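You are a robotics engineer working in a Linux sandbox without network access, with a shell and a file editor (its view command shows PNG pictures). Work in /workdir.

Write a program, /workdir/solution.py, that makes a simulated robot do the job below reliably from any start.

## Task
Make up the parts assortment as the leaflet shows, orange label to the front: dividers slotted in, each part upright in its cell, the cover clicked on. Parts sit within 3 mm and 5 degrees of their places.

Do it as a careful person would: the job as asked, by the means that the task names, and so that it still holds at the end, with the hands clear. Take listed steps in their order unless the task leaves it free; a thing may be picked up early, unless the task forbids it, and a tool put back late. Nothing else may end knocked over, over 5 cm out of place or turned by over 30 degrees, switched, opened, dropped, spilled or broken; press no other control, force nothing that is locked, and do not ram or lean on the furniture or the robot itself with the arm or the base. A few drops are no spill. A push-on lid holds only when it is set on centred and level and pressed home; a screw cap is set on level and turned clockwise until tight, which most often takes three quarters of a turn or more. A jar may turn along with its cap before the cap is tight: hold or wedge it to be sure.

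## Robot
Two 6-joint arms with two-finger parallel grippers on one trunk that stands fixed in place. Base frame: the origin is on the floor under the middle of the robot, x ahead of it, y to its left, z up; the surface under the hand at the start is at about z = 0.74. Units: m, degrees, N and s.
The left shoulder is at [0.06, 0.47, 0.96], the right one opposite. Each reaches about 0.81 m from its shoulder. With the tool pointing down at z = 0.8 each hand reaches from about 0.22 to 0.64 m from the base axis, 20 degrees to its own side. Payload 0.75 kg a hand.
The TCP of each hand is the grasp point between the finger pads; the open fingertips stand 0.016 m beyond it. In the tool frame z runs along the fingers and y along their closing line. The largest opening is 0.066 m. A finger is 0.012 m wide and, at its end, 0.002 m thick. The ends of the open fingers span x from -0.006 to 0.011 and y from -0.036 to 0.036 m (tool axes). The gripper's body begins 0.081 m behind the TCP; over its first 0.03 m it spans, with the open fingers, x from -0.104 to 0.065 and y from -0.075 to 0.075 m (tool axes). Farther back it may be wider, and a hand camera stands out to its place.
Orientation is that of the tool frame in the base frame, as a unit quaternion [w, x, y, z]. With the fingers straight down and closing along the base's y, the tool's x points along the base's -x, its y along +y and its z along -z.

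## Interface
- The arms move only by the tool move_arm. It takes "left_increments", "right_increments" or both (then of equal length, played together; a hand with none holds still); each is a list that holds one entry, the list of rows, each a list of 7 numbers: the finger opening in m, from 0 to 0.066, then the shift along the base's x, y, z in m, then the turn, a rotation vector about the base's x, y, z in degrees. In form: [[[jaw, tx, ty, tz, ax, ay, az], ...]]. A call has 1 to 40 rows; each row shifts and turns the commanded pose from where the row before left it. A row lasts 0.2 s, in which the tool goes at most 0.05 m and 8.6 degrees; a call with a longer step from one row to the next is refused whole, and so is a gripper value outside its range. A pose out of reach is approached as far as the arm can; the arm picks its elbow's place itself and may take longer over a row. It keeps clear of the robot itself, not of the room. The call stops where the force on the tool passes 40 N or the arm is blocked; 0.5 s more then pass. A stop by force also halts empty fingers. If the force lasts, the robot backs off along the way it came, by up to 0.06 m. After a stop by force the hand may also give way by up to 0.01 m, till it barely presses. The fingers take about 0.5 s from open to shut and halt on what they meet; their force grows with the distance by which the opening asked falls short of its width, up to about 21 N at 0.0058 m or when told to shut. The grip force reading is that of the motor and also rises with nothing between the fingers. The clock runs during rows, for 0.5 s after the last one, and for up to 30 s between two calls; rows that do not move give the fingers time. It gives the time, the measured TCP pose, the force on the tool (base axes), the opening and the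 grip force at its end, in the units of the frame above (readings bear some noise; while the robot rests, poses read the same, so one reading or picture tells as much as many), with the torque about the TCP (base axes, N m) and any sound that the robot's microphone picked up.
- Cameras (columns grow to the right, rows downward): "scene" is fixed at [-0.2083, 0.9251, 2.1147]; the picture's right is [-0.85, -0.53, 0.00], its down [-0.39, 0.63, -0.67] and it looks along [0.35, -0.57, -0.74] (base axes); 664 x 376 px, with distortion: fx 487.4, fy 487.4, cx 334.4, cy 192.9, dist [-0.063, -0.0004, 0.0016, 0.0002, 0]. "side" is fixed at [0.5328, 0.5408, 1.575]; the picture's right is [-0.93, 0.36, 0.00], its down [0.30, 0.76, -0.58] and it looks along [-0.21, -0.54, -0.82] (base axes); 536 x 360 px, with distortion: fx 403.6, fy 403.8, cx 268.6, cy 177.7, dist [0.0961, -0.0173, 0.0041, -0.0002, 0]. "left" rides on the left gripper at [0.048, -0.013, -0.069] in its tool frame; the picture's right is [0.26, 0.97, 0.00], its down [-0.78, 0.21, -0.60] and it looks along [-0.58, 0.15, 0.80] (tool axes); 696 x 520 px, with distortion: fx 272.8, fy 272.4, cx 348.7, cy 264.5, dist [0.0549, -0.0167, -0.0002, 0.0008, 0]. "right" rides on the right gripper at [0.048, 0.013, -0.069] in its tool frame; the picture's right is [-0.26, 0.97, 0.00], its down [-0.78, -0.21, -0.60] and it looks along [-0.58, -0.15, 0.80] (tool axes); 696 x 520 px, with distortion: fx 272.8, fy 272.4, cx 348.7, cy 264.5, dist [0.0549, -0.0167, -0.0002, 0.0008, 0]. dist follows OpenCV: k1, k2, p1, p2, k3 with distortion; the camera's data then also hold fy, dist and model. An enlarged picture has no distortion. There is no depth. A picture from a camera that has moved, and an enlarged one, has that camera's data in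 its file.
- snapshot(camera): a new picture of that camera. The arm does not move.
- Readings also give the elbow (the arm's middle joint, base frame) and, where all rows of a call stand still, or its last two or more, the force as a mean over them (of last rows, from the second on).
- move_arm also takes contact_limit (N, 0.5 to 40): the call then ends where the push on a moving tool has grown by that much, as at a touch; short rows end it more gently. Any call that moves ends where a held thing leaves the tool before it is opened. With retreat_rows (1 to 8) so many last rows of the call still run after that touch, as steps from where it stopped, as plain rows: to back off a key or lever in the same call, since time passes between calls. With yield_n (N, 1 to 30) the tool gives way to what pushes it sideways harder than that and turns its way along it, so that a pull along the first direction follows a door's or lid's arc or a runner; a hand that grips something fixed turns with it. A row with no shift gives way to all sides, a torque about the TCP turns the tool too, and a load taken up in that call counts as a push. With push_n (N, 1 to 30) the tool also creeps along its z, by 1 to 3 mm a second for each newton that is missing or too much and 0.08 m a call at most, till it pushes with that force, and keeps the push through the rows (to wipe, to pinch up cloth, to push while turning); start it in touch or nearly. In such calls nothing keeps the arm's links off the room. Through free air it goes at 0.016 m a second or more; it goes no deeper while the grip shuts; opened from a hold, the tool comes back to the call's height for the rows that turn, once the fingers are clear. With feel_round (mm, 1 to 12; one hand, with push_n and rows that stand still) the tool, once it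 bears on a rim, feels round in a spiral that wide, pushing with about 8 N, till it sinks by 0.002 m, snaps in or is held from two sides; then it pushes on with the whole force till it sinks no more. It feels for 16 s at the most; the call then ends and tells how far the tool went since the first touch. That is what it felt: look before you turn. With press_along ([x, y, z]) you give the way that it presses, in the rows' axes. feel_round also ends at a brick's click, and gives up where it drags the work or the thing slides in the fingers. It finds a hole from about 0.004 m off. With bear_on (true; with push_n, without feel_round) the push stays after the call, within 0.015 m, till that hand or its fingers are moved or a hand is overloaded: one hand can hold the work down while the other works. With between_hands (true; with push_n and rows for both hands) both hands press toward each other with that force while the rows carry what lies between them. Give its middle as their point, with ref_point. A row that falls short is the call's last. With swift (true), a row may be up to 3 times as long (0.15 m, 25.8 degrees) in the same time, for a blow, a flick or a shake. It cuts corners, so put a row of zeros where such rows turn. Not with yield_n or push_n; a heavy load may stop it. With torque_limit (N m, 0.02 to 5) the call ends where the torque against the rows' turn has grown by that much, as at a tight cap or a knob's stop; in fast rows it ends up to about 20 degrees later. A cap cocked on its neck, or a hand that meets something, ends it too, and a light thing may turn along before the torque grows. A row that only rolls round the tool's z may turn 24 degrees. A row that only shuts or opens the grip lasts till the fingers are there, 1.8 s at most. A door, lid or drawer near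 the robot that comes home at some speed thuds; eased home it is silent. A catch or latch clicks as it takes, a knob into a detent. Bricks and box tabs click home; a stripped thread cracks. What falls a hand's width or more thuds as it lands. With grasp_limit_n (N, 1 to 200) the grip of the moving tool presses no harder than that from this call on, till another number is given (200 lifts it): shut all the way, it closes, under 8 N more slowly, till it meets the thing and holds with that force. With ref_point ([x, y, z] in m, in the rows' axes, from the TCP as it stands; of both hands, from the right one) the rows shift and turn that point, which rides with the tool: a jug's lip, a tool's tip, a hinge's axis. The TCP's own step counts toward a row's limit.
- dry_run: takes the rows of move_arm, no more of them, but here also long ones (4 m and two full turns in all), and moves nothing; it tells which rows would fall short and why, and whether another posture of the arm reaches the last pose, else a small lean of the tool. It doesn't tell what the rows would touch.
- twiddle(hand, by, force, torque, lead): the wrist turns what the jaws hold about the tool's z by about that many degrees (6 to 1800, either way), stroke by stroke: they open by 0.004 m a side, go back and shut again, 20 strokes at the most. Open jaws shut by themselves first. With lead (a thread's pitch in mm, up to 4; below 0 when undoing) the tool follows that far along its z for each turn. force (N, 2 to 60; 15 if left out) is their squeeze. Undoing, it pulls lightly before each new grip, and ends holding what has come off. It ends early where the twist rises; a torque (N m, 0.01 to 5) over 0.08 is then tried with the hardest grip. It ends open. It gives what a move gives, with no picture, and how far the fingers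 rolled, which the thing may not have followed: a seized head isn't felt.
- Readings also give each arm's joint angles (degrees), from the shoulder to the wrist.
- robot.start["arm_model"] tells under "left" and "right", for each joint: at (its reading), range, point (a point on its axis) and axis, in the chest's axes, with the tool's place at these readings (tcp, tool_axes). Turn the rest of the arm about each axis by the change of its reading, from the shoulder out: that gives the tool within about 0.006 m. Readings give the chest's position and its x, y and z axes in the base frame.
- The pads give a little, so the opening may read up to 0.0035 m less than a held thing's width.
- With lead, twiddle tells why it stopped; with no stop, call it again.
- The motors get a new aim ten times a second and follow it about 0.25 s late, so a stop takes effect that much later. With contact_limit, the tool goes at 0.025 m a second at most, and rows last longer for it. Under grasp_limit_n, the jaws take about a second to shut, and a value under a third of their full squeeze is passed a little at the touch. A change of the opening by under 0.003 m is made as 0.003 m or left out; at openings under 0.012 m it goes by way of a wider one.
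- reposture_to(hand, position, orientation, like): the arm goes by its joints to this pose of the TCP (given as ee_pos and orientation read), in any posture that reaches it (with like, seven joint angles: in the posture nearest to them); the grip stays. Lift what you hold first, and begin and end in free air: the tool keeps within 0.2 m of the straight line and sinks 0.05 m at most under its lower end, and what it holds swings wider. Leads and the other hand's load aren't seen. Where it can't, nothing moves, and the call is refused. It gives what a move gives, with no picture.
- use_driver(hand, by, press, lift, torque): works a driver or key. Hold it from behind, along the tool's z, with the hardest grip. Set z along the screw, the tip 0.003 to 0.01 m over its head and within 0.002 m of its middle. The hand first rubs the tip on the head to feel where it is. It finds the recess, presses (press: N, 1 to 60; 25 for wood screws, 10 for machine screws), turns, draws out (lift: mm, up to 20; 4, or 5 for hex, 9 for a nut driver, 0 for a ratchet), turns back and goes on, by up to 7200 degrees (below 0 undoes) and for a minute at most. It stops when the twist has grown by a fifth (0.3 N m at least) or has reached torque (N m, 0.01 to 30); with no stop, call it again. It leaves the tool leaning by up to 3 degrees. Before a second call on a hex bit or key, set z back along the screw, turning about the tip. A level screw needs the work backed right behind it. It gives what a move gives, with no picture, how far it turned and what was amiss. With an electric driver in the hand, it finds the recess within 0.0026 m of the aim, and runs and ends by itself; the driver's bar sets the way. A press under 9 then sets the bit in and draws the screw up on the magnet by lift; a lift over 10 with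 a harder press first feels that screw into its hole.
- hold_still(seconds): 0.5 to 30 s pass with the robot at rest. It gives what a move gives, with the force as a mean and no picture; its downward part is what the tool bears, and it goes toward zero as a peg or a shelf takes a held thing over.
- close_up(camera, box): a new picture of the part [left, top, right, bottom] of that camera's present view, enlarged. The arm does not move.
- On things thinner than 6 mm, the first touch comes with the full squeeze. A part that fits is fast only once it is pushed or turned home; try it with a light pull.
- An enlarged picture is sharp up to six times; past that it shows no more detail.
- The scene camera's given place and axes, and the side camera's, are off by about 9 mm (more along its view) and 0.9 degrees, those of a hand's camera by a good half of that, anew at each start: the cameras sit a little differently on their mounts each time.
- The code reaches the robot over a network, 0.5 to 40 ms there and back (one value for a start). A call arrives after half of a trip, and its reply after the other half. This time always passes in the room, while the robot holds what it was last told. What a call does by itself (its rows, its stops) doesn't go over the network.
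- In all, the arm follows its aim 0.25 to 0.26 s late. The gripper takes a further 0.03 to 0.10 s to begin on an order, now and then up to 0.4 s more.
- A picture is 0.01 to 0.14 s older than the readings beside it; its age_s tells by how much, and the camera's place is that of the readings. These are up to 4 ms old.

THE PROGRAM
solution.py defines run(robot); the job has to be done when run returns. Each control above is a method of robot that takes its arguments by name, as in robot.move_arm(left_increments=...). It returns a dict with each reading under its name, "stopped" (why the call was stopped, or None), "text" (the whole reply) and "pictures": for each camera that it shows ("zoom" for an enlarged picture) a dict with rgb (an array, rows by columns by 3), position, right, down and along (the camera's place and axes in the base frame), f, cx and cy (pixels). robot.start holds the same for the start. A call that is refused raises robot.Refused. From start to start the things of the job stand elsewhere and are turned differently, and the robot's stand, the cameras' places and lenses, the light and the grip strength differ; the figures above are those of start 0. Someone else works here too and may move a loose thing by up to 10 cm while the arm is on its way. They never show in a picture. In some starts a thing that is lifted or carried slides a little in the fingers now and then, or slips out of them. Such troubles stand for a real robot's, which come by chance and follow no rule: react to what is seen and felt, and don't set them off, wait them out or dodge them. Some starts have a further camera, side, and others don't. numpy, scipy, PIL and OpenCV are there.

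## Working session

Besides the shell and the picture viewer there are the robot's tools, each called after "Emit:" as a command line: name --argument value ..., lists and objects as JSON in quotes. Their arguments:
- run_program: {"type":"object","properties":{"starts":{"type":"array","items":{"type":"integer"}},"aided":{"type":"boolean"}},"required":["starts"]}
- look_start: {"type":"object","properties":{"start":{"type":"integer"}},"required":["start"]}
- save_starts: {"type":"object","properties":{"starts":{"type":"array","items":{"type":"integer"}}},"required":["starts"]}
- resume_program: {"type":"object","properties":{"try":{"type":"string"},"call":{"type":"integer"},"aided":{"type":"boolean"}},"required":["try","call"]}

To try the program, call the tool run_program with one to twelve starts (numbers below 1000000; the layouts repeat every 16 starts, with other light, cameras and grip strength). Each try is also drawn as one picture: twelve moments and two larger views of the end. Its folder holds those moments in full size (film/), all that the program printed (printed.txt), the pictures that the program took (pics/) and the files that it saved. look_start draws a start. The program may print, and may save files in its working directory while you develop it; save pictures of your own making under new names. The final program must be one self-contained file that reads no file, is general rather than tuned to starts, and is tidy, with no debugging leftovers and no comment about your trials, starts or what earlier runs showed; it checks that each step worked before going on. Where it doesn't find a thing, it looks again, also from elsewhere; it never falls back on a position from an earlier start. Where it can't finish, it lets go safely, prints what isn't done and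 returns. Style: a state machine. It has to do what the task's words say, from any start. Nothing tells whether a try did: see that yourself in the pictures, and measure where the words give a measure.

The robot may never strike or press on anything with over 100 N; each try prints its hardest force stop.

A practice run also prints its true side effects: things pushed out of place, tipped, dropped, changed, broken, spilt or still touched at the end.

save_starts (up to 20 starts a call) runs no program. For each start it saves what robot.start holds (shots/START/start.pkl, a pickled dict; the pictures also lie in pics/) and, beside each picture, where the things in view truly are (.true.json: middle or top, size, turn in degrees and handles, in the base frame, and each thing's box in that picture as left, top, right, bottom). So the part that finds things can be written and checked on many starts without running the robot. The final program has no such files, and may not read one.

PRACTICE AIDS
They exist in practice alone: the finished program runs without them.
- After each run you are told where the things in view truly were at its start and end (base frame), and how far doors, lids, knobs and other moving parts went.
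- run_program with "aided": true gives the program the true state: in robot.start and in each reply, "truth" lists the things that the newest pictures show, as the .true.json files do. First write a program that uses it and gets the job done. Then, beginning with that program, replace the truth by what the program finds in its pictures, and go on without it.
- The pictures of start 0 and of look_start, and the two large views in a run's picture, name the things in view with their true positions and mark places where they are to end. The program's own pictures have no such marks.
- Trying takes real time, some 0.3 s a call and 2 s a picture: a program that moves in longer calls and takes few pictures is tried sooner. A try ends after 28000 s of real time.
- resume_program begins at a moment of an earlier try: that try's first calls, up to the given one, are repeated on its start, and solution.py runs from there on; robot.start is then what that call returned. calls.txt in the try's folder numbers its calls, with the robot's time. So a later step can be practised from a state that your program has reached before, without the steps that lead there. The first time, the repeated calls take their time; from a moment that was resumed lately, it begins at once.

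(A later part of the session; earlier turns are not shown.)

```bash
cd /workdir && cat src/30_vision.py src/35_search.py
```

```text
# --------------------------------------------------------------------------------------------- vision

def opponent(rgb):
    """Log brightness and two log colour ratios: differences of these ignore exposure and colour cast."""
    mix = np.float32([[0.25, 0.25, 0.25], [0.7, 0, -0.7], [-0.5, 1, -0.5]])
    return np.log(np.asarray(rgb, np.float32) + 20) @ mix.T


def trace(bodies, eye, rays):
    """Depth, expected colour and body number (-1: the table) along rays from the eye."""
    depth = np.where(rays[:, 2] < -1e-3, (TABLE_Z - eye[2]) / np.minimum(rays[:, 2], -1e-3), 9.0)
    colour, owner = np.tile(np.float64(TABLE_BLUE), (len(rays), 1)), np.full(len(rays), -1)
    for number, (shape, T) in enumerate(bodies):
        reach, face = shape.cast(apply(inverse(T), eye), rays @ T[:3, :3])
        hit = reach < np.where(owner < 0, np.inf, depth)
        normals, paint = shape.normals[face[hit]] @ T[:3, :3].T, shape.colours[shape.solid[face[hit]]]
        mirrored = rays[hit, 2] - 2 * np.sum(rays[hit] * normals, axis=1) * normals[:, 2]
        paint = np.where(((paint == MIRROR).all(axis=1) & (mirrored > 0))[:, None], CEILING, paint)
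        depth[hit], owner[hit] = reach[hit], number
        colour[hit] = paint * (0.5 + 0.5 * np.clip(normals[:, 2:], 0, 1))
    return depth, colour, owner


class View:
    """A picture without distortion and the pose of its camera (x right, y down, z along).

    A hand adds the `joints` at which it was taken and the `fingers` that hide part of it.
    """

    def __init__(self, picture):
        self.focal = np.array([picture["f"], picture.get("fy", picture["f"])], float)
        self.centre = np.array([picture["cx"], picture["cy"]], float)
        self.rgb, self.border = np.ascontiguousarray(picture["rgb"]), 4
        if picture.get("dist") is not None:
            K = np.array([[self.focal[0], 0, self.centre[0]], [0, self.focal[1], self.centre[1]], [0, 0, 1]])
            distortion = np.array(picture["dist"], float)
            maps = cv2.initUndistortRectifyMap(K, distortion, None, K, self.rgb.shape[1::-1], cv2.CV_32FC1)
            self.rgb = cv2.remap(self.rgb, *maps, cv2.INTER_LINEAR, borderMode=cv2.BORDER_REPLICATE)
            self.border = 16
        axes = np.array([picture["right"], picture["down"], picture["along"]], float).T
        self.camera = pose(picture["position"], Rotation.from_matrix(axes).as_matrix())
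        self.joints, self.fingers = None, None
        self.size = np.array(self.rgb.shape[1::-1])
        self.tones = opponent(cv2.GaussianBlur(self.rgb.astype(np.float32), (0, 0), 0.8))

    def tints(self):
        """The tones as they would be if the table had its usual colour."""
        tones = self.tones[::4, ::4].reshape(-1, 3)
        table = tones[(tones[:, 1] < -0.12) & (tones[:, 0] > 3) & (np.abs(tones[:, 2]) < 0.3)]
        return self.tones - (np.median(table, axis=0) - opponent(TABLE_BLUE) if len(table) > 200 else 0)

    def hidden(self):
        """A mask of what the fingers hide."""
        mask, (shape, tool) = np.zeros(self.size[::-1], np.uint8), self.fingers
        for corners in apply(tool, shape.points).reshape(-1, 8, 3):
            cv2.fillConvexPoly(mask, cv2.convexHull(np.clip(self.pixels(corners), -3e4, 3e4).astype(np.int32)), 255)
        return cv2.dilate(mask, np.ones((7, 7)))

    @property
    def eye(self):
        return self.camera[:3, 3]

    def pixels(self, points):
        local = apply(inverse(self.camera), points)
        return local[..., :2] / np.maximum(local[..., 2:], 1e-4) * self.focal + self.centre

    def rays(self, pixels):
        flat = (np.asarray(pixels, float) - self.centre) / self.focal
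        return unit(np.concatenate([flat, np.ones_like(flat[..., :1])], axis=-1) @ self.camera[:3, :3].T)

    def shows(self, pixels):
        return np.all((pixels >= self.border) & (pixels < self.size - self.border), axis=-1)

    def sample(self, pixels, image=None):
        """Interpolated values at an array (rows, columns, 2) of pixels."""
        image = self.tones if image is None else image
        return cv2.remap(image, pixels.astype(np.float32), None, cv2.INTER_LINEAR, borderMode=cv2.BORDER_REPLICATE)


class Outline:
    """The edges of a shape that a view should show, with the colour step expected across each."""

    def __init__(self, view, shape, T, others, count):
        eye = apply(inverse(T), view.eye)
        scale = view.focal[0] / np.linalg.norm(eye - shape.middle)
        local, along, crease = shape.edge_points(eye, 5 / scale)
        points = apply(T, local)
        pixels = view.pixels(points)
        index = np.flatnonzero(view.shows(pixels))
        index = index[np.linspace(0, len(index) - 1, min(len(index), 3 * count)).astype(int)]
        points, pixels = points[index], pixels[index]
        tangent = unit(view.pixels(points + 1e-4 * along[index] @ T[:3, :3].T) - pixels)
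        normal = tangent[:, ::-1] * (1, -1)
        rays = view.rays(np.concatenate([pixels + 0.7 * normal, pixels - 0.7 * normal]))
        depth, colour, owner = (a.reshape(2, len(index), *a.shape[1:])
                                for a in trace([(shape, T)] + others, view.eye, rays))
        step = opponent(colour[0]) - opponent(colour[1])
        reach = np.linalg.norm(points - view.eye, axis=1)
        front = np.where(depth[0] < depth[1], owner[0], owner[1])
        slack = np.where(crease[index], 0.0006, 0.006) + 3 / scale
        keep = (np.abs(depth - reach).min(axis=0) < slack) & (depth.min(axis=0) > reach - slack) & (front <= 0)
        keep &= np.linalg.norm(step, axis=1) > 0.12
        step[:, 0] -= np.clip(0.85 * step[:, 0], -0.35, 0.35)  # shadows make small steps in brightness unsure
        two_way = shape.shiny & (owner == 0).all(axis=0)
        step[two_way] = (1, 0, 0)
        self.view, self.T, self.two_way = view, T, two_way[keep]
        self.points, self.pixels, self.normal, self.step = points[keep], pixels[keep], normal[keep], unit(step[keep])

    def jacobian(self):
        """Pixels that each point moves across its edge for a unit twist of the shape."""
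        axes = self.view.camera[:3, :3]
        local = (self.points - self.view.eye) @ axes
        gain = self.normal * self.view.focal / local[:, 2:]
        push = np.c_[gain, -np.sum(gain * local[:, :2], axis=1) / local[:, 2]] @ axes.T
        return np.c_[push, np.cross(self.points - self.T[:3, 3], push)]

    def candidates(self, reach):
        """Offsets and strengths of the best matching edges within reach pixels of each point."""
        offsets = np.arange(-reach - 2, reach + 3)
        line = self.pixels[:, None] + offsets[:, None] * self.normal[:, None]
        aside = 1.5 * (self.normal[:, ::-1] * (1, -1))[:, None]
        profile = sum(self.view.sample(line + k * aside) for k in (-1, 0, 1)) / 3
        slope = (profile[:, 2:] - profile[:, :-2]) / 2
        match = np.einsum("ijk,ik->ij", slope, self.step)
        match[self.two_way] = np.abs(match[self.two_way])
        left, middle, right = match[:, :-2], match[:, 1:-1], match[:, 2:]
        likeness = middle / (np.linalg.norm(slope[:, 1:-1], axis=2) + 1e-6)
        strength = np.tanh((middle / 0.03) ** 2) * np.clip(2 * likeness, 0, 1) * (middle > left) * (middle >= right)
        place = offsets[2:-2] + np.clip(0.5 * (left - right) / np.minimum(left - 2 * middle + right, -1e-9), -1, 1)
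        best = np.argsort(-strength * (1 + 0.2 * np.tanh(middle / 0.1)), axis=1)[:, :2 + reach // 12]
        return np.take_along_axis(place, best, 1), np.take_along_axis(strength, best, 1)

    def best_shifts(self, reach, most):
        """The shifts in the picture, within reach pixels, at which the outline as a whole matches best."""
        stride = max(2.0, reach / 22)
        smooth = cv2.GaussianBlur(self.view.tones, (0, 0), 0.8 * stride)
        slopes = np.dstack([np.gradient(smooth, axis=1), np.gradient(smooth, axis=0)]) * stride
        steps = np.arange(-reach, reach + 1e-6, stride)
        shifts = np.stack(np.meshgrid(steps, steps), axis=-1)
        few = slice(None, None, max(1, len(self.pixels) // 150))
        where = np.rint(self.pixels[few, None] + shifts.reshape(-1, 2)).astype(int)
        inside = self.view.shows(where)
        where *= inside[..., None]
        wanted = (self.normal[few, :, None] * self.step[few, None]).reshape(-1, 6).astype(np.float32)
        match = np.einsum("ijk,ik->ij", slopes[where[..., 1], where[..., 0]], wanted)
        match[self.two_way[few]] = np.abs(match[self.two_way[few]])
        score = (np.tanh(match / 0.08) * inside).mean(axis=0).reshape(shifts.shape[:2])
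        peaks = score == ndimage.maximum_filter(score, 5)
        order = np.argsort(-score[peaks])[:most]
        return shifts[peaks][order][score[peaks][order] >= 0.6 * score.max()]


class Fit:
    """The pose of a shape that best explains the edges in views taken from one place.

    The guess may be wrong by a twist of covariance `doubt`. `score` is the share of the expected edges
    that were found, `weight` the inverse covariance of the measured pose. The caller may note how well
    the `colour` matches, what share is `visible`, and whether that is `good` enough.
    """

    def __init__(self, views, shape, guess, doubt, others=(), enough=0.85):
        self.views, self.shape, self.guess, self.others = views, shape, guess, list(others)
        self.root = np.linalg.cholesky(doubt + 1e-10 * np.eye(6))
        self.random = np.random.default_rng(0)
        self.T, self.score, self.weight, self.points = guess, 0.0, np.zeros((6, 6)), 0
        self.colour, self.visible, self.good = 0.0, 0.0, False
        starts = self.starts(doubt)
        for start, reach in starts + [(None, 22), (None, 14)] * bool(starts):
            T, score, weight, points = self.refine(self.T if start is None else start, reach)
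            if score > self.score:
                self.T, self.score, self.weight, self.points = T, score, weight, points
            if score > enough:
                break

    def starts(self, doubt):
        """Poses to refine, with how many pixels their edges may be off: the guess, shifted to its best matches."""
        outline = Outline(self.views[0], self.shape, self.guess, self.others, 200)
        if len(outline.points) < 15:
            return []
        view, middle, J = outline.view, outline.points.mean(axis=0), outline.jacobian()
        motion = np.c_[np.eye(3), -np.cross(np.eye(3), middle - self.guess[:3, 3])]
        gain = (view.pixels(middle + 1e-4 * np.eye(3)) - view.pixels(middle)).T / 1e-4 @ motion
        scatter = gain @ doubt @ gain.T
        far = min(2.5 * np.sqrt(np.linalg.eigvalsh(scatter)[-1]), 0.45 * view.size[1])
        follow = doubt @ gain.T @ np.linalg.inv(scatter + np.eye(2))
        rest = doubt if far < 12 else doubt - follow @ gain @ doubt
        reach = int(np.clip(3.5 * np.sqrt(np.sum(J @ rest * J) / len(J)), 10, 48))
        if far < 12:
            return [(self.guess, reach)]
        starts = []
        for shift in outline.best_shifts(far, 3):
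            T = self.guess
            for _ in range(3):
                seen = view.pixels(apply(T @ inverse(self.guess), middle)) - view.pixels(middle)
                T = moved(T, follow @ (shift - seen))
            starts.append((T, reach))
        return starts

    def refine(self, T, reach):
        for stage in [r for r in (reach, reach * 2 // 3, reach // 3) if r > 7] + [7, 4]:
            outlines = [Outline(view, self.shape, T, self.others, 200 if stage > 7 else 500) for view in self.views]
            outlines = [outline for outline in outlines if len(outline.points)]
            if sum(len(outline.points) for outline in outlines) < 15:
                return T, 0.0, None, 0
            jacobian = np.concatenate([outline.jacobian() for outline in outlines])
            place, strength = map(np.concatenate, zip(*(outline.candidates(stage) for outline in outlines)))
            twist, found = self.align(T, jacobian, place, strength, stage)
            T = moved(T, twist)
        return T, found.mean(), min(1.0, 60 / len(found)) * (jacobian.T * found) @ jacobian, len(found)

    def align(self, T, jacobian, place, strength, reach):
        """The twist that puts most points on a candidate edge, annealed from many random beginnings."""
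        J, tries = jacobian @ self.root, 1 if reach <= 4 else 2 * reach
        so_far = np.linalg.solve(self.root, twist_between(self.guess, T))
        scatter = np.linalg.inv(J.T @ J / len(J) / (0.25 * reach) ** 2 + np.eye(6))
        u = self.random.standard_normal((tries, 6)) @ np.linalg.cholesky(scatter).T
        u[0] = 0
        finest = max(0.8, reach / 20)
        products = (J[:, :, None] * J[:, None]).reshape(-1, 36)
        for width in np.geomspace(0.3 * reach, finest, 8):
            miss = (place - (u @ J.T)[..., None]).astype(np.float32)
            pull = strength * np.exp(-0.5 * (miss / np.float32(width)) ** 2)
            pull *= strength.max(axis=1)[:, None] / (pull.sum(axis=2, keepdims=True) + 0.1)
            trust = min(1.0, 60 / len(J)) / max(width / 2, 1.0) ** 2
            normal = trust * (pull.sum(axis=2) @ products).reshape(-1, 6, 6) + np.eye(6)
            u = u + np.linalg.solve(normal, (trust * (pull * miss).sum(axis=2) @ J - u - so_far)[..., None])[..., 0]
        found = (strength * np.exp(-0.5 * ((place - (u @ J.T)[..., None]) / (2 * finest)) ** 2)).max(axis=2)
        best = np.argmax(found.mean(axis=1) - 0.004 * np.sum((u + so_far) ** 2, axis=1))
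        return self.root @ u[best], found[best]


def likeness(seen, wanted):
    """How well tones match, from 0 to 1. Hue counts most, as shadow and glare change brightness and saturation."""
    miss, vivid = seen - wanted, np.linalg.norm(wanted[..., 1:], axis=-1)
    paler = np.sum(miss[..., 1:] * unit(wanted[..., 1:]), axis=-1) ** 2
    hue = np.sum(miss[..., 1:] ** 2, axis=-1) - paler
    errors = miss[..., 0] ** 2 / 0.4 ** 2, paler / (0.15 + 0.4 * vivid) ** 2, hue / (0.15 + 0.05 * vivid) ** 2
    return np.exp(-0.5 * sum(errors))


def shaded_likeness(seen, wanted):
    """How well tones match, if they may lie in deep shadow."""
    return np.maximum(likeness(seen, wanted), likeness(seen + (0.6, 0, 0), wanted))


def blueness(tones):
    """How much tones look like the table's, in light or in shadow."""
    return np.clip(-tones[..., 1] / 0.15 - 0.3, 0, 1) * np.clip(2 - np.abs(tones[..., 2]) / 0.15, 0, 1)


def haziness(tones, _):
    """How much tones look like the table's, seen through the cover."""
    return np.clip(2 - np.abs(tones[..., 1] + 0.175) / 0.055, 0, 1)


def colour_match(view, shape, T, others=(), judge=likeness):
    """The share of the shape's visible surface that has the expected colour, and the share that is visible."""
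    corners = np.clip(view.pixels(apply(T, shape.points)), -view.size / 2, 1.5 * view.size)
    pixels = np.stack(np.meshgrid(*np.linspace(corners.min(axis=0), corners.max(axis=0), 40).T), axis=-1)
    rays = view.rays(pixels.reshape(-1, 2))
    whole = np.isfinite(shape.cast(apply(inverse(T), view.eye), rays @ T[:3, :3])[0])
    _, colour, owner = trace([(shape, T), *others], view.eye, rays)
    seen = (owner == 0) & view.shows(pixels).ravel()
    if not seen.any():
        return 0.0, 0.0
    match = judge(view.sample(pixels, view.tints).reshape(-1, 3)[seen], opponent(colour[seen]))
    glaring = view.sample(pixels, view.rgb).reshape(-1, 3)[seen].min(axis=1) > 235
    match[glaring & (colour[seen].min(axis=1) > 150)] = 0.9
    return match.mean(), seen.sum() / max(whole.sum(), 1)


def suggestions(view, shape, attitudes, area, most=3):
    """Where in the area (x0, x1, y0, y1) the shape's colours are seen with the table round them.

    The attitudes are the poses to try. Returns pairs of a score and a pose, the best first.
    """
    step = 0.003 if shape.radius < 0.06 else 0.005
    xy = np.stack(np.meshgrid(np.arange(*area[:2], step), np.arange(*area[2:], step), indexing="ij"), axis=-1)

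    @functools.cache
    def top_view(height):
        """The picture's tones as seen from above on a plane at this height, and where they are known."""
        pixels = view.pixels(np.dstack([xy, np.full(xy.shape[:2], height)]))
        return view.sample(pixels, view.tints), view.shows(pixels) & (view.sample(pixels, view.hidden) == 0)

    @functools.cache
    def matches(height, colour=None):
        """A map of how well the picture matches a colour, or else the table."""
        tones, shown = top_view(height)
        return np.float32(np.where(shown, likeness(tones, opponent(colour)) if colour else blueness(tones), 0.25))

    def mean_over(mask, image):
        return cv2.filter2D(image, -1, np.float32(mask / mask.sum()), borderType=cv2.BORDER_CONSTANT)

    found = []
    for attitude in attitudes:
        points, colours = shape.from_above(attitude[:3, :3], step, margin=0.014)
        on = np.isfinite(points[..., 2])
        height, gap = round(attitude[2, 3] + np.median(points[on, 2]), 3), ndimage.distance_transform_edt(~on) * step
        patches = [(on & (colours == colour).all(axis=2), tuple(colour)) for colour in np.unique(colours[on], axis=0)]
        logs = [np.log(0.05 + mean_over(mask, matches(height, colour))) for mask, colour in patches]
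        ring, usual = (gap > 0.004) & (gap < 0.013), opponent(colours[on]).mean(axis=0) - opponent(TABLE_BLUE)
        tones = top_view(height)[0]
        contrast = (mean_over(on, tones) - mean_over(ring, tones)) @ usual / (usual @ usual)
        score = np.exp(np.average(logs, axis=0, weights=[mask.sum() for mask, _ in patches]))
        score *= (0.3 + 0.7 * mean_over(ring, matches(height))) * np.clip(0.45 + 1.5 * contrast, 0, 1)
        peaks = np.argwhere((score == ndimage.maximum_filter(score, 9)) & (score > 0.25))
        middle = apply(attitude, shape.middle)[:2]
        found += [(score[i, j], shifted(attitude, np.r_[xy[i, j] - middle, 0])) for i, j in peaks]
    best = []
    for score, T in sorted(found, key=lambda pair: -pair[0]):
        apart = (np.linalg.norm(apply(T, shape.middle) - apply(B, shape.middle)) for _, B in best)
        if len(best) < most and all(gap > 0.03 for gap in apart):
            best.append((score, T))
    return best
```

```bash
cd /workdir && cat src/20_models.py; cat t47.py sol_drop.py sol_resume.py hook.py rec.sh
```

```text
# --------------------------------------------------------------------------------------------- things

TABLE_BLUE, CEILING = (100, 130, 170), (160, 145, 125)
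MIRROR = (170, 225, 300)  # polished metal that mirrors the table
GREY, WHITE, STEEL, DARK, BLACK = (190, 192, 192), (225, 230, 235), (205, 210, 215), (60, 60, 58), (38, 38, 40)
ORANGE, WOOD = (220, 120, 50), (195, 170, 118)
FLOOR, LEDGE, RIM = 0.004, 0.014, 0.024  # heights in the case
PAD = np.array([0.002, 0.0, 0.008])  # where the fingers grip, in the tool frame
INNER, WALL, OUTER = (81.0, 75.0), (83.6, 77.6), (88.4, 82.4)  # the case's half sizes in x and y, in mm
SLOT = (27.5, 25.5)  # how far its slots are from the middle


def case_solids():
    """The long axis is x, and the label is on the side that faces -y."""
    solids = [block(-INNER[0], INNER[0], -INNER[1], INNER[1], 2.5, 4)]
    rib = [(1.8, 4), (1.8, 21), (3.3, 24), (5, 24), (5, 4)]
    for quarter in range(4):
        a, b = quarter % 2, 1 - quarter % 2
        pieces = [block(-OUTER[a], OUTER[a], WALL[b], OUTER[b], 2.5, 14),
                  block(-WALL[a], WALL[a], INNER[b], WALL[b], 2.5, 24)]
        for slot, side in itertools.product((-SLOT[a], SLOT[a]), (-1, 1)):
            pieces.append(prism([(slot + side * x, z) for x, z in rib], 1.5) + (0, INNER[b] - 1.5, 0))
        solids += [piece @ turn(2, 90 * quarter).T for piece in pieces]
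    return [(solid, GREY) for solid in solids]


def divider_solids(white):
    """White dividers are notched from above, orange ones from below."""
    end, a, b = INNER[not white] - 0.5, SLOT[not white] - 1.9, SLOT[not white] + 1.9
    mouth, neck, back = (20, 18, 0) if white else (0, 2, 20)
    middle = [(side * x, z) for side in (-1, 1) for x, z in ((a, back), (a, neck), (a - 1.3, mouth))]
    bridge = [(a, back), (b, back), (b, 10), (a, 10)]
    wing = [(b, back), (b, neck), (b + 1.3, mouth), (end - 2, 20), (end, 18), (end, 2), (end - 2, 0)]
    outlines = [middle] + [[(side * x, z) for x, z in outline] for outline in (bridge, wing) for side in (-1, 1)]
    return [(prism(outline, 1.6), WHITE if white else ORANGE) for outline in outlines]


def capacitor_solids(body, seal, height):
    terminals = [(disc(2.8, height + z0, height + z1, sides=10, at=(x, 0)), colour)
                 for x in (-7, 7) for z0, z1, colour in ((0, 3.2, (110, 110, 100)), (3.2, 3.7, STEEL))]
    return body + [(disc(seal, height - 1, height + 0.2), DARK)] + terminals


def heat_sink_solids():
    fins = [(block(x - 0.93, x + 0.93, -18, 18, z0, z1), colour) for x in np.linspace(-17.1, 17.1, 7)
            for z0, z1, colour in ((4.6, 34.8, (126, 88, 34)), (34.8, 35, (205, 170, 48)))]
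    return [(block(-18, 18, -18, 18, 0, 4.6), (120, 85, 25))] + fins


def cover_solids():
    """The clear hood, in the colour that it gives to the table, and the handle."""
    handle = bar(35, 7.05, 51, 71, 2.9)
    return [(block(-87.5, 87.5, -81.5, 81.5, 0, 51), (117, 133, 155)),
            (handle[handle[:, 2] < 69.6], (150, 160, 175)), (handle[handle[:, 2] > 69.4], (186, 194, 200))]


def finger_solids(opening):
    """Both fingers in the tool frame."""
    tip, root = block(-2.7, 7.2, 0.2, 1.9, 16.3, 16.3), block(-27.2, 22.7, 6.6, 28.8, -55, -55)
    finger, knuckle = np.concatenate([tip[::2], root[::2]]), block(0, 26, 5, 27.5, -61, -43.5)
    return [((solid + (0, 500 * opening, 0)) * (1, side, 1), (5, 5, 5))
            for solid in (finger, knuckle) for side in (1, -1)]


@functools.lru_cache(maxsize=64)
def gripper_shape(opening):
    """The fingers, the camera and the gripper's body in the tool frame."""
    housing = [block(-32, 26, -75, 75, -81, -55), block(36, 65, -26, 26, -81, -57), block(-110, 65, -75, 75, -160, -81)]
    return Shape(finger_solids(opening) + [(solid, BLACK) for solid in housing])


def placed_solids(solids, T):
    return [(corners @ T[:3, :3].T + 1000 * T[:3, 3], colour) for corners, colour in solids]


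def grips_for(holds, pitches):
    """Tool poses for the holds, the widths there and what they cost. Flat grips may stop short, to reach farther."""
    grips = [(pose(np.divide(point, 1000), tool_axes(yaw + flip, pitch)) @ pose(-PAD - short * UP), width / 1000,
              (pitch / 30) ** 2 + abs(skew) / 3 + 500 * short)
             for point, yaw, width, skew in holds for flip in (0, 180) for pitch in pitches
             for short in ((0, 0.005) if 45 < pitch < 60 and width > 20 else (0,))]
    return [np.array(column) for column in zip(*grips)] or ((), (), ())


class Thing:
    """A thing of the job: how it looks, how it is gripped, where it belongs and what is known of it.

    `period` is the turn that leaves it looking the same (0: any). Each of the `holds` is a point for the pads,
    the direction of the tool, the width there and how askew that is. `seat` is its pose in the case. `T` is its
    pose as last seen, and `base` is the case or the stand if it rests on one of them. The first `clear` solids
    hide nothing.
    """

    def __init__(self, name, kind, solids, period, holds=(), seat=None, clear=0, shiny=False):
        self.name, self.kind, self.solids, self.period, self.seat = name, kind, solids, period, seat
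        self.shape = Shape(solids, shiny, clear)
        self.opaque = Shape(solids[clear:]) if clear else self.shape
        self.turns = np.array([standing(0, 0, yaw, 0) for yaw in range(0, 360, period or 15)])
        self.grips, self.widths, self.costs = grips_for(holds, range(0, 57, 7))
        self.all_round = grips_for([hold for hold in holds if not hold[3]], range(-126, 127, 7))[:2]
        self.T, self.base, self.found, self.seated = standing(0, 0), None, False, False
        self.upset = False  # whether it has fallen, and is not yet seen upright again
        self.faint = False  # whether it has proved hard to see, so that less of its outline will do
        self.doubtful = []  # the points at which it was looked for and not clearly seen
        self.placing = None  # the plan that set it into the case
        self.tries, self.shifts = 0, 0  # the attempts to place it, and the corrections in its cell

    @property
    def middle(self):
        return apply(self.T, self.shape.middle)

    def takes_up(self, point):
        """Whether the thing leaves no room for another one with its middle at this point."""
        level = apply(inverse(self.T), [np.r_[point[:2], self.middle[2]]])
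        return self.shape.clearance(level)[0] < 0.008 or np.linalg.norm(self.middle - point) < 0.8 * self.shape.radius

    def turned_like(self, T, like):
        """Of the poses in which the thing looks as it does at T, the one whose yaw is nearest to that of `like`."""
        return min(T @ self.turns, key=lambda turned: abs(wrap(yaw_of(turned) - yaw_of(like))))

    def attitudes(self, tilt):
        """Rotations that tilt the thing by so much, in all directions and about all its sides."""
        rolls = range(0, self.period or 1, 90 if tilt == 90 else 45 if tilt % 180 else 30)
        headings = range(0, 360 if tilt % 180 else 1, 30)
        return [turn(2, heading) @ turn(1, tilt) @ turn(2, roll) for heading in headings for roll in rolls]

    def grips_at(self, T):
        """The grips for the thing at this pose, the widths there and what they cost."""
        if tilt_of(T) < 8 or self.kind != "part":
            return self.grips, self.widths, self.costs
        grips, widths = self.all_round
        slope, rise = np.degrees(np.arcsin((T @ grips)[:, 2, 1:3].T.clip(-1, 1)))
        keep = (rise < -33) & (np.abs(slope) < 25)
        costs = (((rise + 90) / 45) ** 2 + (slope / 10) ** 2)[keep]
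        return [np.concatenate(column) for column in zip(*(
            (grips[keep] @ pose(-short * UP), widths[keep], costs + 500 * short) for short in (0, 0.006, 0.012)))]

    def rests(self, spot, lying):
        """The poses in which the thing may rest on a spot of the table."""
        return [resting(self.shape, rotation, *spot, TABLE_Z) for rotation in self.attitudes(90 * lying)]


def part(name, column, row, height, widths, solids, period=0, shiny=False):
    """Columns count from the left and rows from the back, with the label at the front."""
    seat = standing((column - 1) * SLOT[0] / 500, (1 - row) * SLOT[1] / 500, z=FLOOR)
    if np.isscalar(widths):
        holds = [((0, 0, height), yaw, widths, 0) for yaw in range(0, 180, 15)]
    else:
        holds = [((0, 0, height), yaw + skew, width + abs(skew) / 3, skew)
                 for yaw, width in widths.items() for skew in range(-36, 37, 12)]
    return Thing(name, "part", solids, period, holds, seat, shiny=shiny)


def divider(white, side):
    seat = standing(0, side * SLOT[1] / 1000, 0, FLOOR) if white else standing(side * SLOT[0] / 1000, 0, 90, FLOOR)
    name = "white divider" if white else "orange divider"
    return Thing(name, "divider", divider_solids(white), 180, [((0, 0, 18), 0, 3, 0)], seat)


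def empty_case():
    holds = [((x, side * (INNER[1] + 1.3), 22.5), 0, 2.5, 0) for x in (-55, 0, 55) for side in (-1, 1)]
    holds += [((side * (INNER[0] + 1.3), y, 22.5), 90, 2.5, 0) for y in (-51, 0, 51) for side in (-1, 1)]
    case = Thing("case", "case", case_solids(), 180, holds)
    case.opaque = Shape(case.solids[1:])  # the floor must not hide the feet of what stands on it
    return case


def leaflet():
    """The things that go into the case, in the leaflet's order."""
    dividers = [divider(white, side) for white in (True, False) for side in (1, -1)]
    parts = [
        part("yellow transformer", 2, 0, 31, {0: 36, 90: 41}, period=180, solids=[
            (bar(13.9, 18, 1.8, 36.6, 2), (250, 225, 70)), (block(-20.5, 20.5, -7.9, 7.9, 0, 35.7), (80, 100, 130)),
            (block(-20.5, 20.5, -7.9, 7.9, 35.7, 36), (127, 128, 130))]),
        part("red spool", 1, 0, 30, 38, [
            (disc(19, 0, 3.1), BLACK), (disc(17.2, 3.1, 32.9), (235, 42, 42)), (disc(19, 32.9, 36), (218, 55, 50)),
            (disc(5, 35, 36.2, sides=16), DARK)]),
        part("silver capacitor", 0, 0, 33, 35, period=180, solids=capacitor_solids(
            [(disc(17.5, 0, 42.4), MIRROR), (capped(17.5, 42.3, 43.9, 1.5), STEEL)], 14.7, 43.9)),
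        part("pink capacitor", 2, 1, 29, 33, period=180, solids=capacitor_solids(
            [(capped(16.6, 0, 38.3, 1.5), (235, 105, 165))], 13.5, 38.3)),
        part("copper choke", 1, 1, 26, 34, [
            (disc(17.5, 0, 4.5), DARK), (disc(16.85, 4.5, 33.4), (134, 76, 44)),
            (disc(16.85, 33.4, 33.7), (200, 110, 42)), (disc(9.9, 33.7, 36.3), (102, 102, 102))]),
        part("green lamp", 0, 1, 28, 34, [
            (disc(16.1, 0, 19.8), BLACK), (disc(17.25, 19.8, 23.8), MIRROR), (disc(17.25, 23.8, 24.1), STEEL),
            (capped(16.1, 24.1, 42.3, 5.7), (40, 198, 75))]),
        part("gold heat sink", 0, 2, 30.5, {0: 36, 90: 36}, heat_sink_solids(), period=180, shiny=True),
        part("cream rheostat", 1, 2, 24, 38, [
            (capped(19.15, 0, 30, 1.6), (235, 224, 186)), (disc(5.3, 30, 35.8), (205, 170, 60)),
            (disc(2.9, 35.8, 45.6, sides=12), (190, 190, 190))]),
        part("black knob", 2, 2, 26, 31, [
            (lathe((20.1, 0), (20.1, 1.7), (19.1, 3), (15.7, 6)), BLACK), (capped(15.7, 1.7, 33.8, 1), BLACK),
            (disc(11.2, 33, 34.1), (172, 168, 160))])]
    cover = Thing("cover", "cover", cover_solids(), 180, [((0, 0, 63.5), 0, 14, 0)], standing(0, 0, z=LEDGE),
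                  clear=1, shiny=True)
    return dividers + parts + [cover]


GROOVES = [standing(0, y, z=0.004) for y in (-0.0495, -0.0165, 0.0165, 0.0495)]
STAND = [(block(-45.1, 45.1, -62.1, 62.1, 0, 11), WOOD)]
LABEL = Shape([(block(-48, 48, -OUTER[1] - 0.2, -OUTER[1], 3.5, 13), ORANGE)])
CASE = Shape(case_solids())
DECK = Shape([(block(-200, 168, -600, 600, 770, 836), DARK)])  # the plate on which the arms stand
import os,sys,time,json,numpy as np,cv2
os.chdir('/tmp'); sys.path.insert(0,'/workdir'); import hook; os.chdir('/workdir')
M=hook.M
from PIL import Image
def pic(p):
    d=json.load(open(p[:-4]+'.json')); d['rgb']=np.array(Image.open(p).convert('RGB')); return d
def view(h,p):
    v=M.View(pic(p)); v.joints=h.chain.solve(v.camera@M.inverse(h.drawn_mount)); return h.placed(v)
if __name__=='__main__':
    job=hook.restore(None,'/workdir/runs/044_start89/state/277.z'); b=job.bench; h=job.hands[0]; e=job.eyes
    th=b.todo[0]; th.found=False; th.upset=True; th.T=M.lifted(th.T,0.02)
    D='runs/043_start89/pics/'
    v=view(h,D+'433_left.png')
    f=e.fit(v,b.case,b.case.T,M.spread(.002,.4,.004,2)); print(f.score,hook.ps(b.case.T),hook.ps(f.T)); b.relocate(b.case,f.T)
    print(e.strays(v,th)); print([(round(s,2),hook.ps(T)) for s,T in e.hints(v,th)])
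    ims=[]
    z=view(h,D+'435_zoom.png')
    for p in e.strays(v,th):
        f=e.lying_fit(z,th,p); print(p,f.score,f.colour,f.visible,f.points,hook.ps(f.T)); ims.append(hook.overlay(z,f.shape,f.T,f.others))
    cv2.imwrite('/tmp/m.png',np.hstack(ims))
import sys; sys.path.insert(0,'/workdir')
import hook
from hook import M,L,np,S,things
def arm(robot,wanted):
    rng=np.random.default_rng(int(abs(robot.start['left_ee_pos'][0])*1e5)+int(open('/workdir/SEED').read()))
    names=[t.name for t in M.leaflet() if t.kind=='part']
    todo={n:(0 if rng.random()<.3 else rng.uniform(.1,.9)) for n in wanted(rng,names)}; L('INJECT',todo)
    send0=M.Drive.send
    def send(self,commands,**k):
        th=getattr(self,'load',None); who=[f.f_code.co_name for f in frames()]
        if th is None or th.name not in todo or not('bring' in who if todo[th.name] else 'pick' in who and 'settle' in who): return send0(self,commands,**k)
        n=max(1,int(todo.pop(th.name)*(len(commands)-3))) if 'bring' in who else (todo.pop(th.name),3)[1]
        send0(self,commands[:n]); self.jaw=min(self.span+0.012,0.066); send0(self,commands[n:n+3]); send0(self,[self.command]*2)
        self.jaw=0.0; send0(self,[M.lifted(self.command,0.0)]*4)
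        tt=[t for t in things(self.robot.snapshot(camera='scene'))+things(self.robot.snapshot(camera=self.side)) if th.name.split()[-1] in t['name'] and th.name.split()[0] in t['name']]
        L('DROP',S['n'],th.name,hook.ps(self.tool@self.hold),[(t['centre'],t['yaw'],t['tilt']) for t in tt[:1]],'w',self.width)
        return 'the held thing left the tool'
    M.Drive.send=send
def frames():
    f=sys._getframe()
    while f: yield f; f=f.f_back
def entry(robot):
    arm(robot,lambda rng,names:list(rng.choice(names,2,replace=False))+['cover'])
    M.run(robot)
def run(robot): hook.run(robot,entry)
import sys; sys.path.insert(0,'/workdir')
import hook
def run(robot): hook.run(robot,lambda r: hook.restore(r).run())
"""dev wrapper: logging round main.py"""
import sys; sys.path.insert(0,'/workdir')
import os
import main as M, numpy as np, pickle, cv2, time, traceback, functools, re
np.set_printoptions(precision=2,suppress=True,linewidth=200)
_log=open('log.txt','a'); os.makedirs('dbg',exist_ok=True)
S=dict(n=0,truth={},job=None,t0=time.time(),fit=0)
def L(*a): print(*a,file=_log,flush=True)
K=np.array([1e3,1e3,1e3,57.3,57.3,57.3])
def things(r): t=r.get('truth') or []; return t if isinstance(t,list) else t['things']
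class Spy:
    def __init__(s,robot): s._r=robot
    def __getattr__(s,k):
        f=getattr(s._r,k)
        if k in('start','Refused'): return f
        def call(**kw):
            r=f(**kw); S['n']+=1; S['last']=r
            if k in('move_arm',):
                side='left' if 'left_increments' in kw else 'right'; F=np.array(r[side+'_contact_force'])
                snd=[l for l in r['text'].split('\n') if re.search('sound|click|thud|heard|microphone',l)]
                if r['stopped'] or snd or 'out of reach' in r['text']: L('   !!',S['n'],r['stopped'],snd,'OOR' if 'out of reach' in r['text'] else '',F)
            return r
        return call
def ps(T): return '(%.1f %.1f %.1f y%.1f t%.1f)'%(*(T[:3,3]*1e3-(0,0,740)),M.yaw_of(T),M.tilt_of(T))
def overlay(view,shape,T,others):
    o=M.Outline(view,shape,T,list(others),800); im=view.rgb[:,:,::-1].copy()
    if len(o.points):
        pl,st=o.candidates(4); ok=(st*np.exp(-.5*(pl/1.5)**2)).max(1)
        for p,k in zip(o.pixels,ok): cv2.circle(im,(int(round(p[0]*16)),int(round(p[1]*16))),14,((0,255,0) if k>0.5 else (0,0,255)),-1,cv2.LINE_AA,4)
    return im
def save(job):
    import zlib
    os.makedirs('state',exist_ok=True); robots=[h.robot for h in job.hands]; cal=job.calibration; own=vars(job).pop('find_case',None)
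    job.calibration=None
    for h in job.hands: h.robot=None
    try: open('state/%03d.z'%S['n'],'wb').write(zlib.compress(pickle.dumps(job),1))
    finally:
        job.calibration=cal
        for h,r in zip(job.hands,robots): h.robot=r
def restore(robot,path=None):
    import zlib
    def when(p):
        d,n=os.path.dirname(os.path.dirname(p)),int(os.path.basename(p)[:3])
        return [float(l.split()[1]) for l in open(d+'/calls.txt') if l.split()[0]==str(n)][0]
    path=path or min(['/workdir/runs/%s/state/%03d.z'%(l.split()[0],int(l.split()[1])) for l in open('/workdir/RESUME')],key=lambda p:abs(when(p)-robot.start['time_s']))
    job=pickle.loads(zlib.decompress(open(path,'rb').read())); S['n']=int(os.path.basename(path)[:3]); S['job']=job
    for h in job.hands: h.robot=robot; vars(h).setdefault('span',0.04)
    fresh=M.Bench(job.hands)
    for old,new in zip(job.bench.things,fresh.things):
        for k,v in vars(new).items():
            if k=='upset' and (k not in vars(old) or not old.found): old.upset=not old.found
            elif k not in vars(old) or k in('grips','widths','costs','all_round','shape','opaque','solids'): setattr(old,k,v)
    for old,new in((job.bench,fresh),(job.eyes,M.Eyes(job.bench))):
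        for k,v in vars(new).items(): vars(old).setdefault(k,v)
    vars(job).setdefault('oriented',True); vars(job).setdefault('dismissed',[]); job.find_case=job.choose
    return job
def install(verbose=True):
    rx0=M.Hand.relax
    def relax(self):
        T=self.tool; r=rx0(self); L('   relax',S['n'],'moved',(M.twist_between(T,self.tool)*K)[:3]); return r
    M.Hand.relax=relax
    fit0=M.Eyes.fit
    def fit(self,view,thing,guess,doubt,*a,**k):
        f=fit0(self,view,thing,guess,doubt,*a,**k); S['fit']+=1; who=sys._getframe(1).f_code.co_name.replace('fit_round','load')
        if who in('<genexpr>','confirm') and not f.good or who=='lying_fit': return f
        L('   fit',S['n'],who,thing.name,'e%.2f c%.2f v%.2f n%d'%(f.score,f.colour,f.visible,f.points),'OK' if f.good else 'BAD',ps(f.T),'d',M.twist_between(guess,f.T)*K)
        name='dbg/%03d_%s'%(S['n'],thing.name.split()[0]); S['lastfit']=f
        cv2.imwrite(name+'.jpg',np.hstack([overlay(v,f.shape,f.T,f.others) for v in f.views]))
        if not f.good or os.path.exists('/workdir/SAVEALL'):
            pickle.dump(dict(rgb=view.rgb,f=view.focal[0],fy=view.focal[1],cx=view.centre[0],cy=view.centre[1],position=view.camera[:3,3],right=view.camera[:3,0],down=view.camera[:3,1],along=view.camera[:3,2],tool=view.fingers[1],width=2*(np.abs(view.fingers[0].points[:,1]).min()-0.0002),guess=guess,doubt=doubt,T=f.T,name=thing.name,who=who,world=[(t.name,t.T,t.found,t.base and t.base.name) for t in self.bench.things]),open(name+'.pkl','wb'))
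        return f
    M.Eyes.fit=fit
    lf0=M.Eyes.lying_fit
    def lying_fit(self,view,thing,point):
        t=time.time(); f=lf0(self,view,thing,point); L('   LYING',S['n'],thing.name,point*1e3,'e%.2f c%.2f v%.2f'%(f.score,f.colour,f.visible),ps(f.T),'%.0fs'%(time.time()-t))
        cv2.imwrite('dbg/%03d_lying.jpg'%S['n'],overlay(view,f.shape,f.T,f.others)); return f
    M.Eyes.lying_fit=lying_fit
    st0=M.Hand.settle
    def settle(self,goal,good,*a,**k):
        ms=[]
        def g(m): ms.append(m); return good(m)
        r=st0(self,goal,g,*a,**k); L('   settle',S['n'],r,' '.join('[%.1f %.1f %.1f|%.1f]'%tuple((m*K)[[0,1,2,5]]) for m in ms)); return r
    M.Hand.settle=settle
    tr0=M.Hand.trim
    def trim(self,goal,*a,**k):
        S['trim']=(goal,[]); r=tr0(self,goal,*a,**k); L('   trim',S['n'],r,' '.join('[%.1f %.1f %.1f]'%tuple((m*K)[:3]) for m in S.pop('trim')[1]+[M.twist_between(self.tool@self.hold,goal)])); return r
    M.Hand.trim=trim
    ln0=M.Hand.line
    def line(self,*goals,**k):
        if 'trim' in S: S['trim'][1].append(M.twist_between(self.tool@self.hold,S['trim'][0]))
        r=ln0(self,*goals,**k)
        if k.get('free') is False or r: L('   line',S['n'],r,'miss',M.twist_between(self.tool,goals[-1])*K,'F',self.read('contact_force'),'w',self.width)
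        return r
    M.Hand.line=line
    sj0=M.Hand.set_jaw
    def set_jaw(self,o,*a,**k):
        T=self.tool; r=sj0(self,o,*a,**k); L('   jaw',S['n'],'%.1f -> %.1f'%(o*1e3,self.width*1e3),'moved',(M.twist_between(T,self.tool)*K)[:3]); return r
    M.Hand.set_jaw=set_jaw
    so0=M.Job.stands_over
    def stands_over(self,th):
        r=so0(self,th); L('   over %.1f'%(r*1e3),'miss',M.twist_between(self.plan.goal,th.T)*K); return r
    M.Job.stands_over=stands_over
    def wrapstate(name):
        f=getattr(M.Job,name)
        @functools.wraps(f)
        def g(self,*a,**k):
            p=self.plan; S['job']=self; t=(self.bench.todo+[None])[0]
            if name=='choose': save(self)
            if name in('pick','drag','adjust'): L(name.upper(),S['n'],'t%d'%(time.time()-S['t0']),p.thing.name,p.hand.side,'pitch %.0f'%(180-M.tilt_of(p.thing.T@p.grip)),'cost %.1f'%p.cost,ps(p.thing.T),'->',ps(p.goal))
            elif name not in('check_fit','check_part','choose'): L(' '+name,S['n'],'t%d'%(time.time()-S['t0']))
            r=f(self,*a,**k)
            if name in('check_fit','check_part'): L('  CHECK',t.name,t.seated,(M.twist_between(self.bench.seat(t,t.T),t.T)*K).round(1))
            if name=='calibrate':
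                for h in self.hands: L('  cal',h.side,np.degrees(h.errors[:6]),h.errors[6:9]*1e3,h.errors[9:]*K,[round(float(s.score),2) for s in self.calibration.sightings if s.hand is h])
            if name=='read_label': L('  case',ps(self.case.T),'edge',self.bench.edge)
            return r
        setattr(M.Job,name,g)
    for n in [n for n in vars(M.Job) if not n.startswith('_') and n not in('run','go','travel','other','stands_over','hover','missing','holds','let_go','fail','grasp','approach','take_up','take_aim','push_home','look_near','look_round','find_fallen','plan_case','plan_step','doubt','bring','set_down')]: wrapstate(n)
CELL={'silver':(-55,51),'red':(0,51),'yellow':(55,51),'green':(-55,0),'copper':(0,0),'pink':(55,0),'gold':(-55,-51),'cream':(0,-51),'fluted':(55,-51),'clear':(0,0)}
def verdict(robot):
    ts={}
    for cam in ('scene','left','right'):
        r=robot.snapshot(camera=cam); tt=things(r)
        if len(tt)>len(ts): ts=tt
    if not ts: return
    c=[t for t in ts if 'case' in t['name']][0]; C=M.standing(*c['centre'][:2],c['yaw']); out=['case %s %s'%(c['centre'],c['yaw'])]; worst=0
    for t in ts:
        k=t['name'].split()[0]; p=M.apply(M.inverse(C),t['centre'])[:2]*1e3
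        if k in('grey','divider'): continue
        w=CELL.get(k) or ((0,25.5*np.sign(p[1])) if k=='long' else (27.5*np.sign(p[0]),0)); e=np.linalg.norm(p-w)
        yaw=M.wrap(t['yaw']-c['yaw']-(90 if k=='short' else 0),180) if k in('silver','pink','yellow','gold','clear','long','short') else 0
        z=t['foot_top_z'][0]*1e3-740-(12 if k=='clear' else 4); bad=e>2.9 or abs(yaw)>4 or t['tilt']>3 or abs(z)>1.5; worst+=bad
        out.append('%s%s:%.1f'%('BAD ' if bad else '',k,e)+('/%d/%.0f/t%d'%(yaw,z,t['tilt']) if bad else '')); S.setdefault('err',[]).append((k,*(M.apply(M.inverse(M.standing(0,0,-c['yaw'],0)),np.r_[p-w,0])[:2]).round(1).tolist()))
    L('VERDICT','FAIL' if worst or len(ts)<16 or abs(M.wrap(c['yaw']+90))>10 else 'PASS',len(ts),*out); L('ERR',S['err'])
def run(robot,entry=None):
    install()
    try: (entry or M.run)(Spy(robot))
    except Exception: L(traceback.format_exc()); print('CRASH')
    L('END',S['n'],'calls',S['fit'],'fits %.0fs real %.0fs cpu'%(time.time()-S['t0'],time.process_time()),S['job'] and S['job'].trouble)
    verdict(robot)
grep -E "LYING|PICK|!!|search|lost|BAD|END|Error|File" runs/$1/log.txt | sed -E 's/ -> \(([-0-9.]+ [-0-9.]+) [-0-9.]+ y[-0-9.]+ / -> (\1 /; s/ d \[.*//; s/the commanded.*//; s/\(the readings.*//; s/\.[0-9]([ )])/\1/g' | cut -c1-${2:-130}
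```

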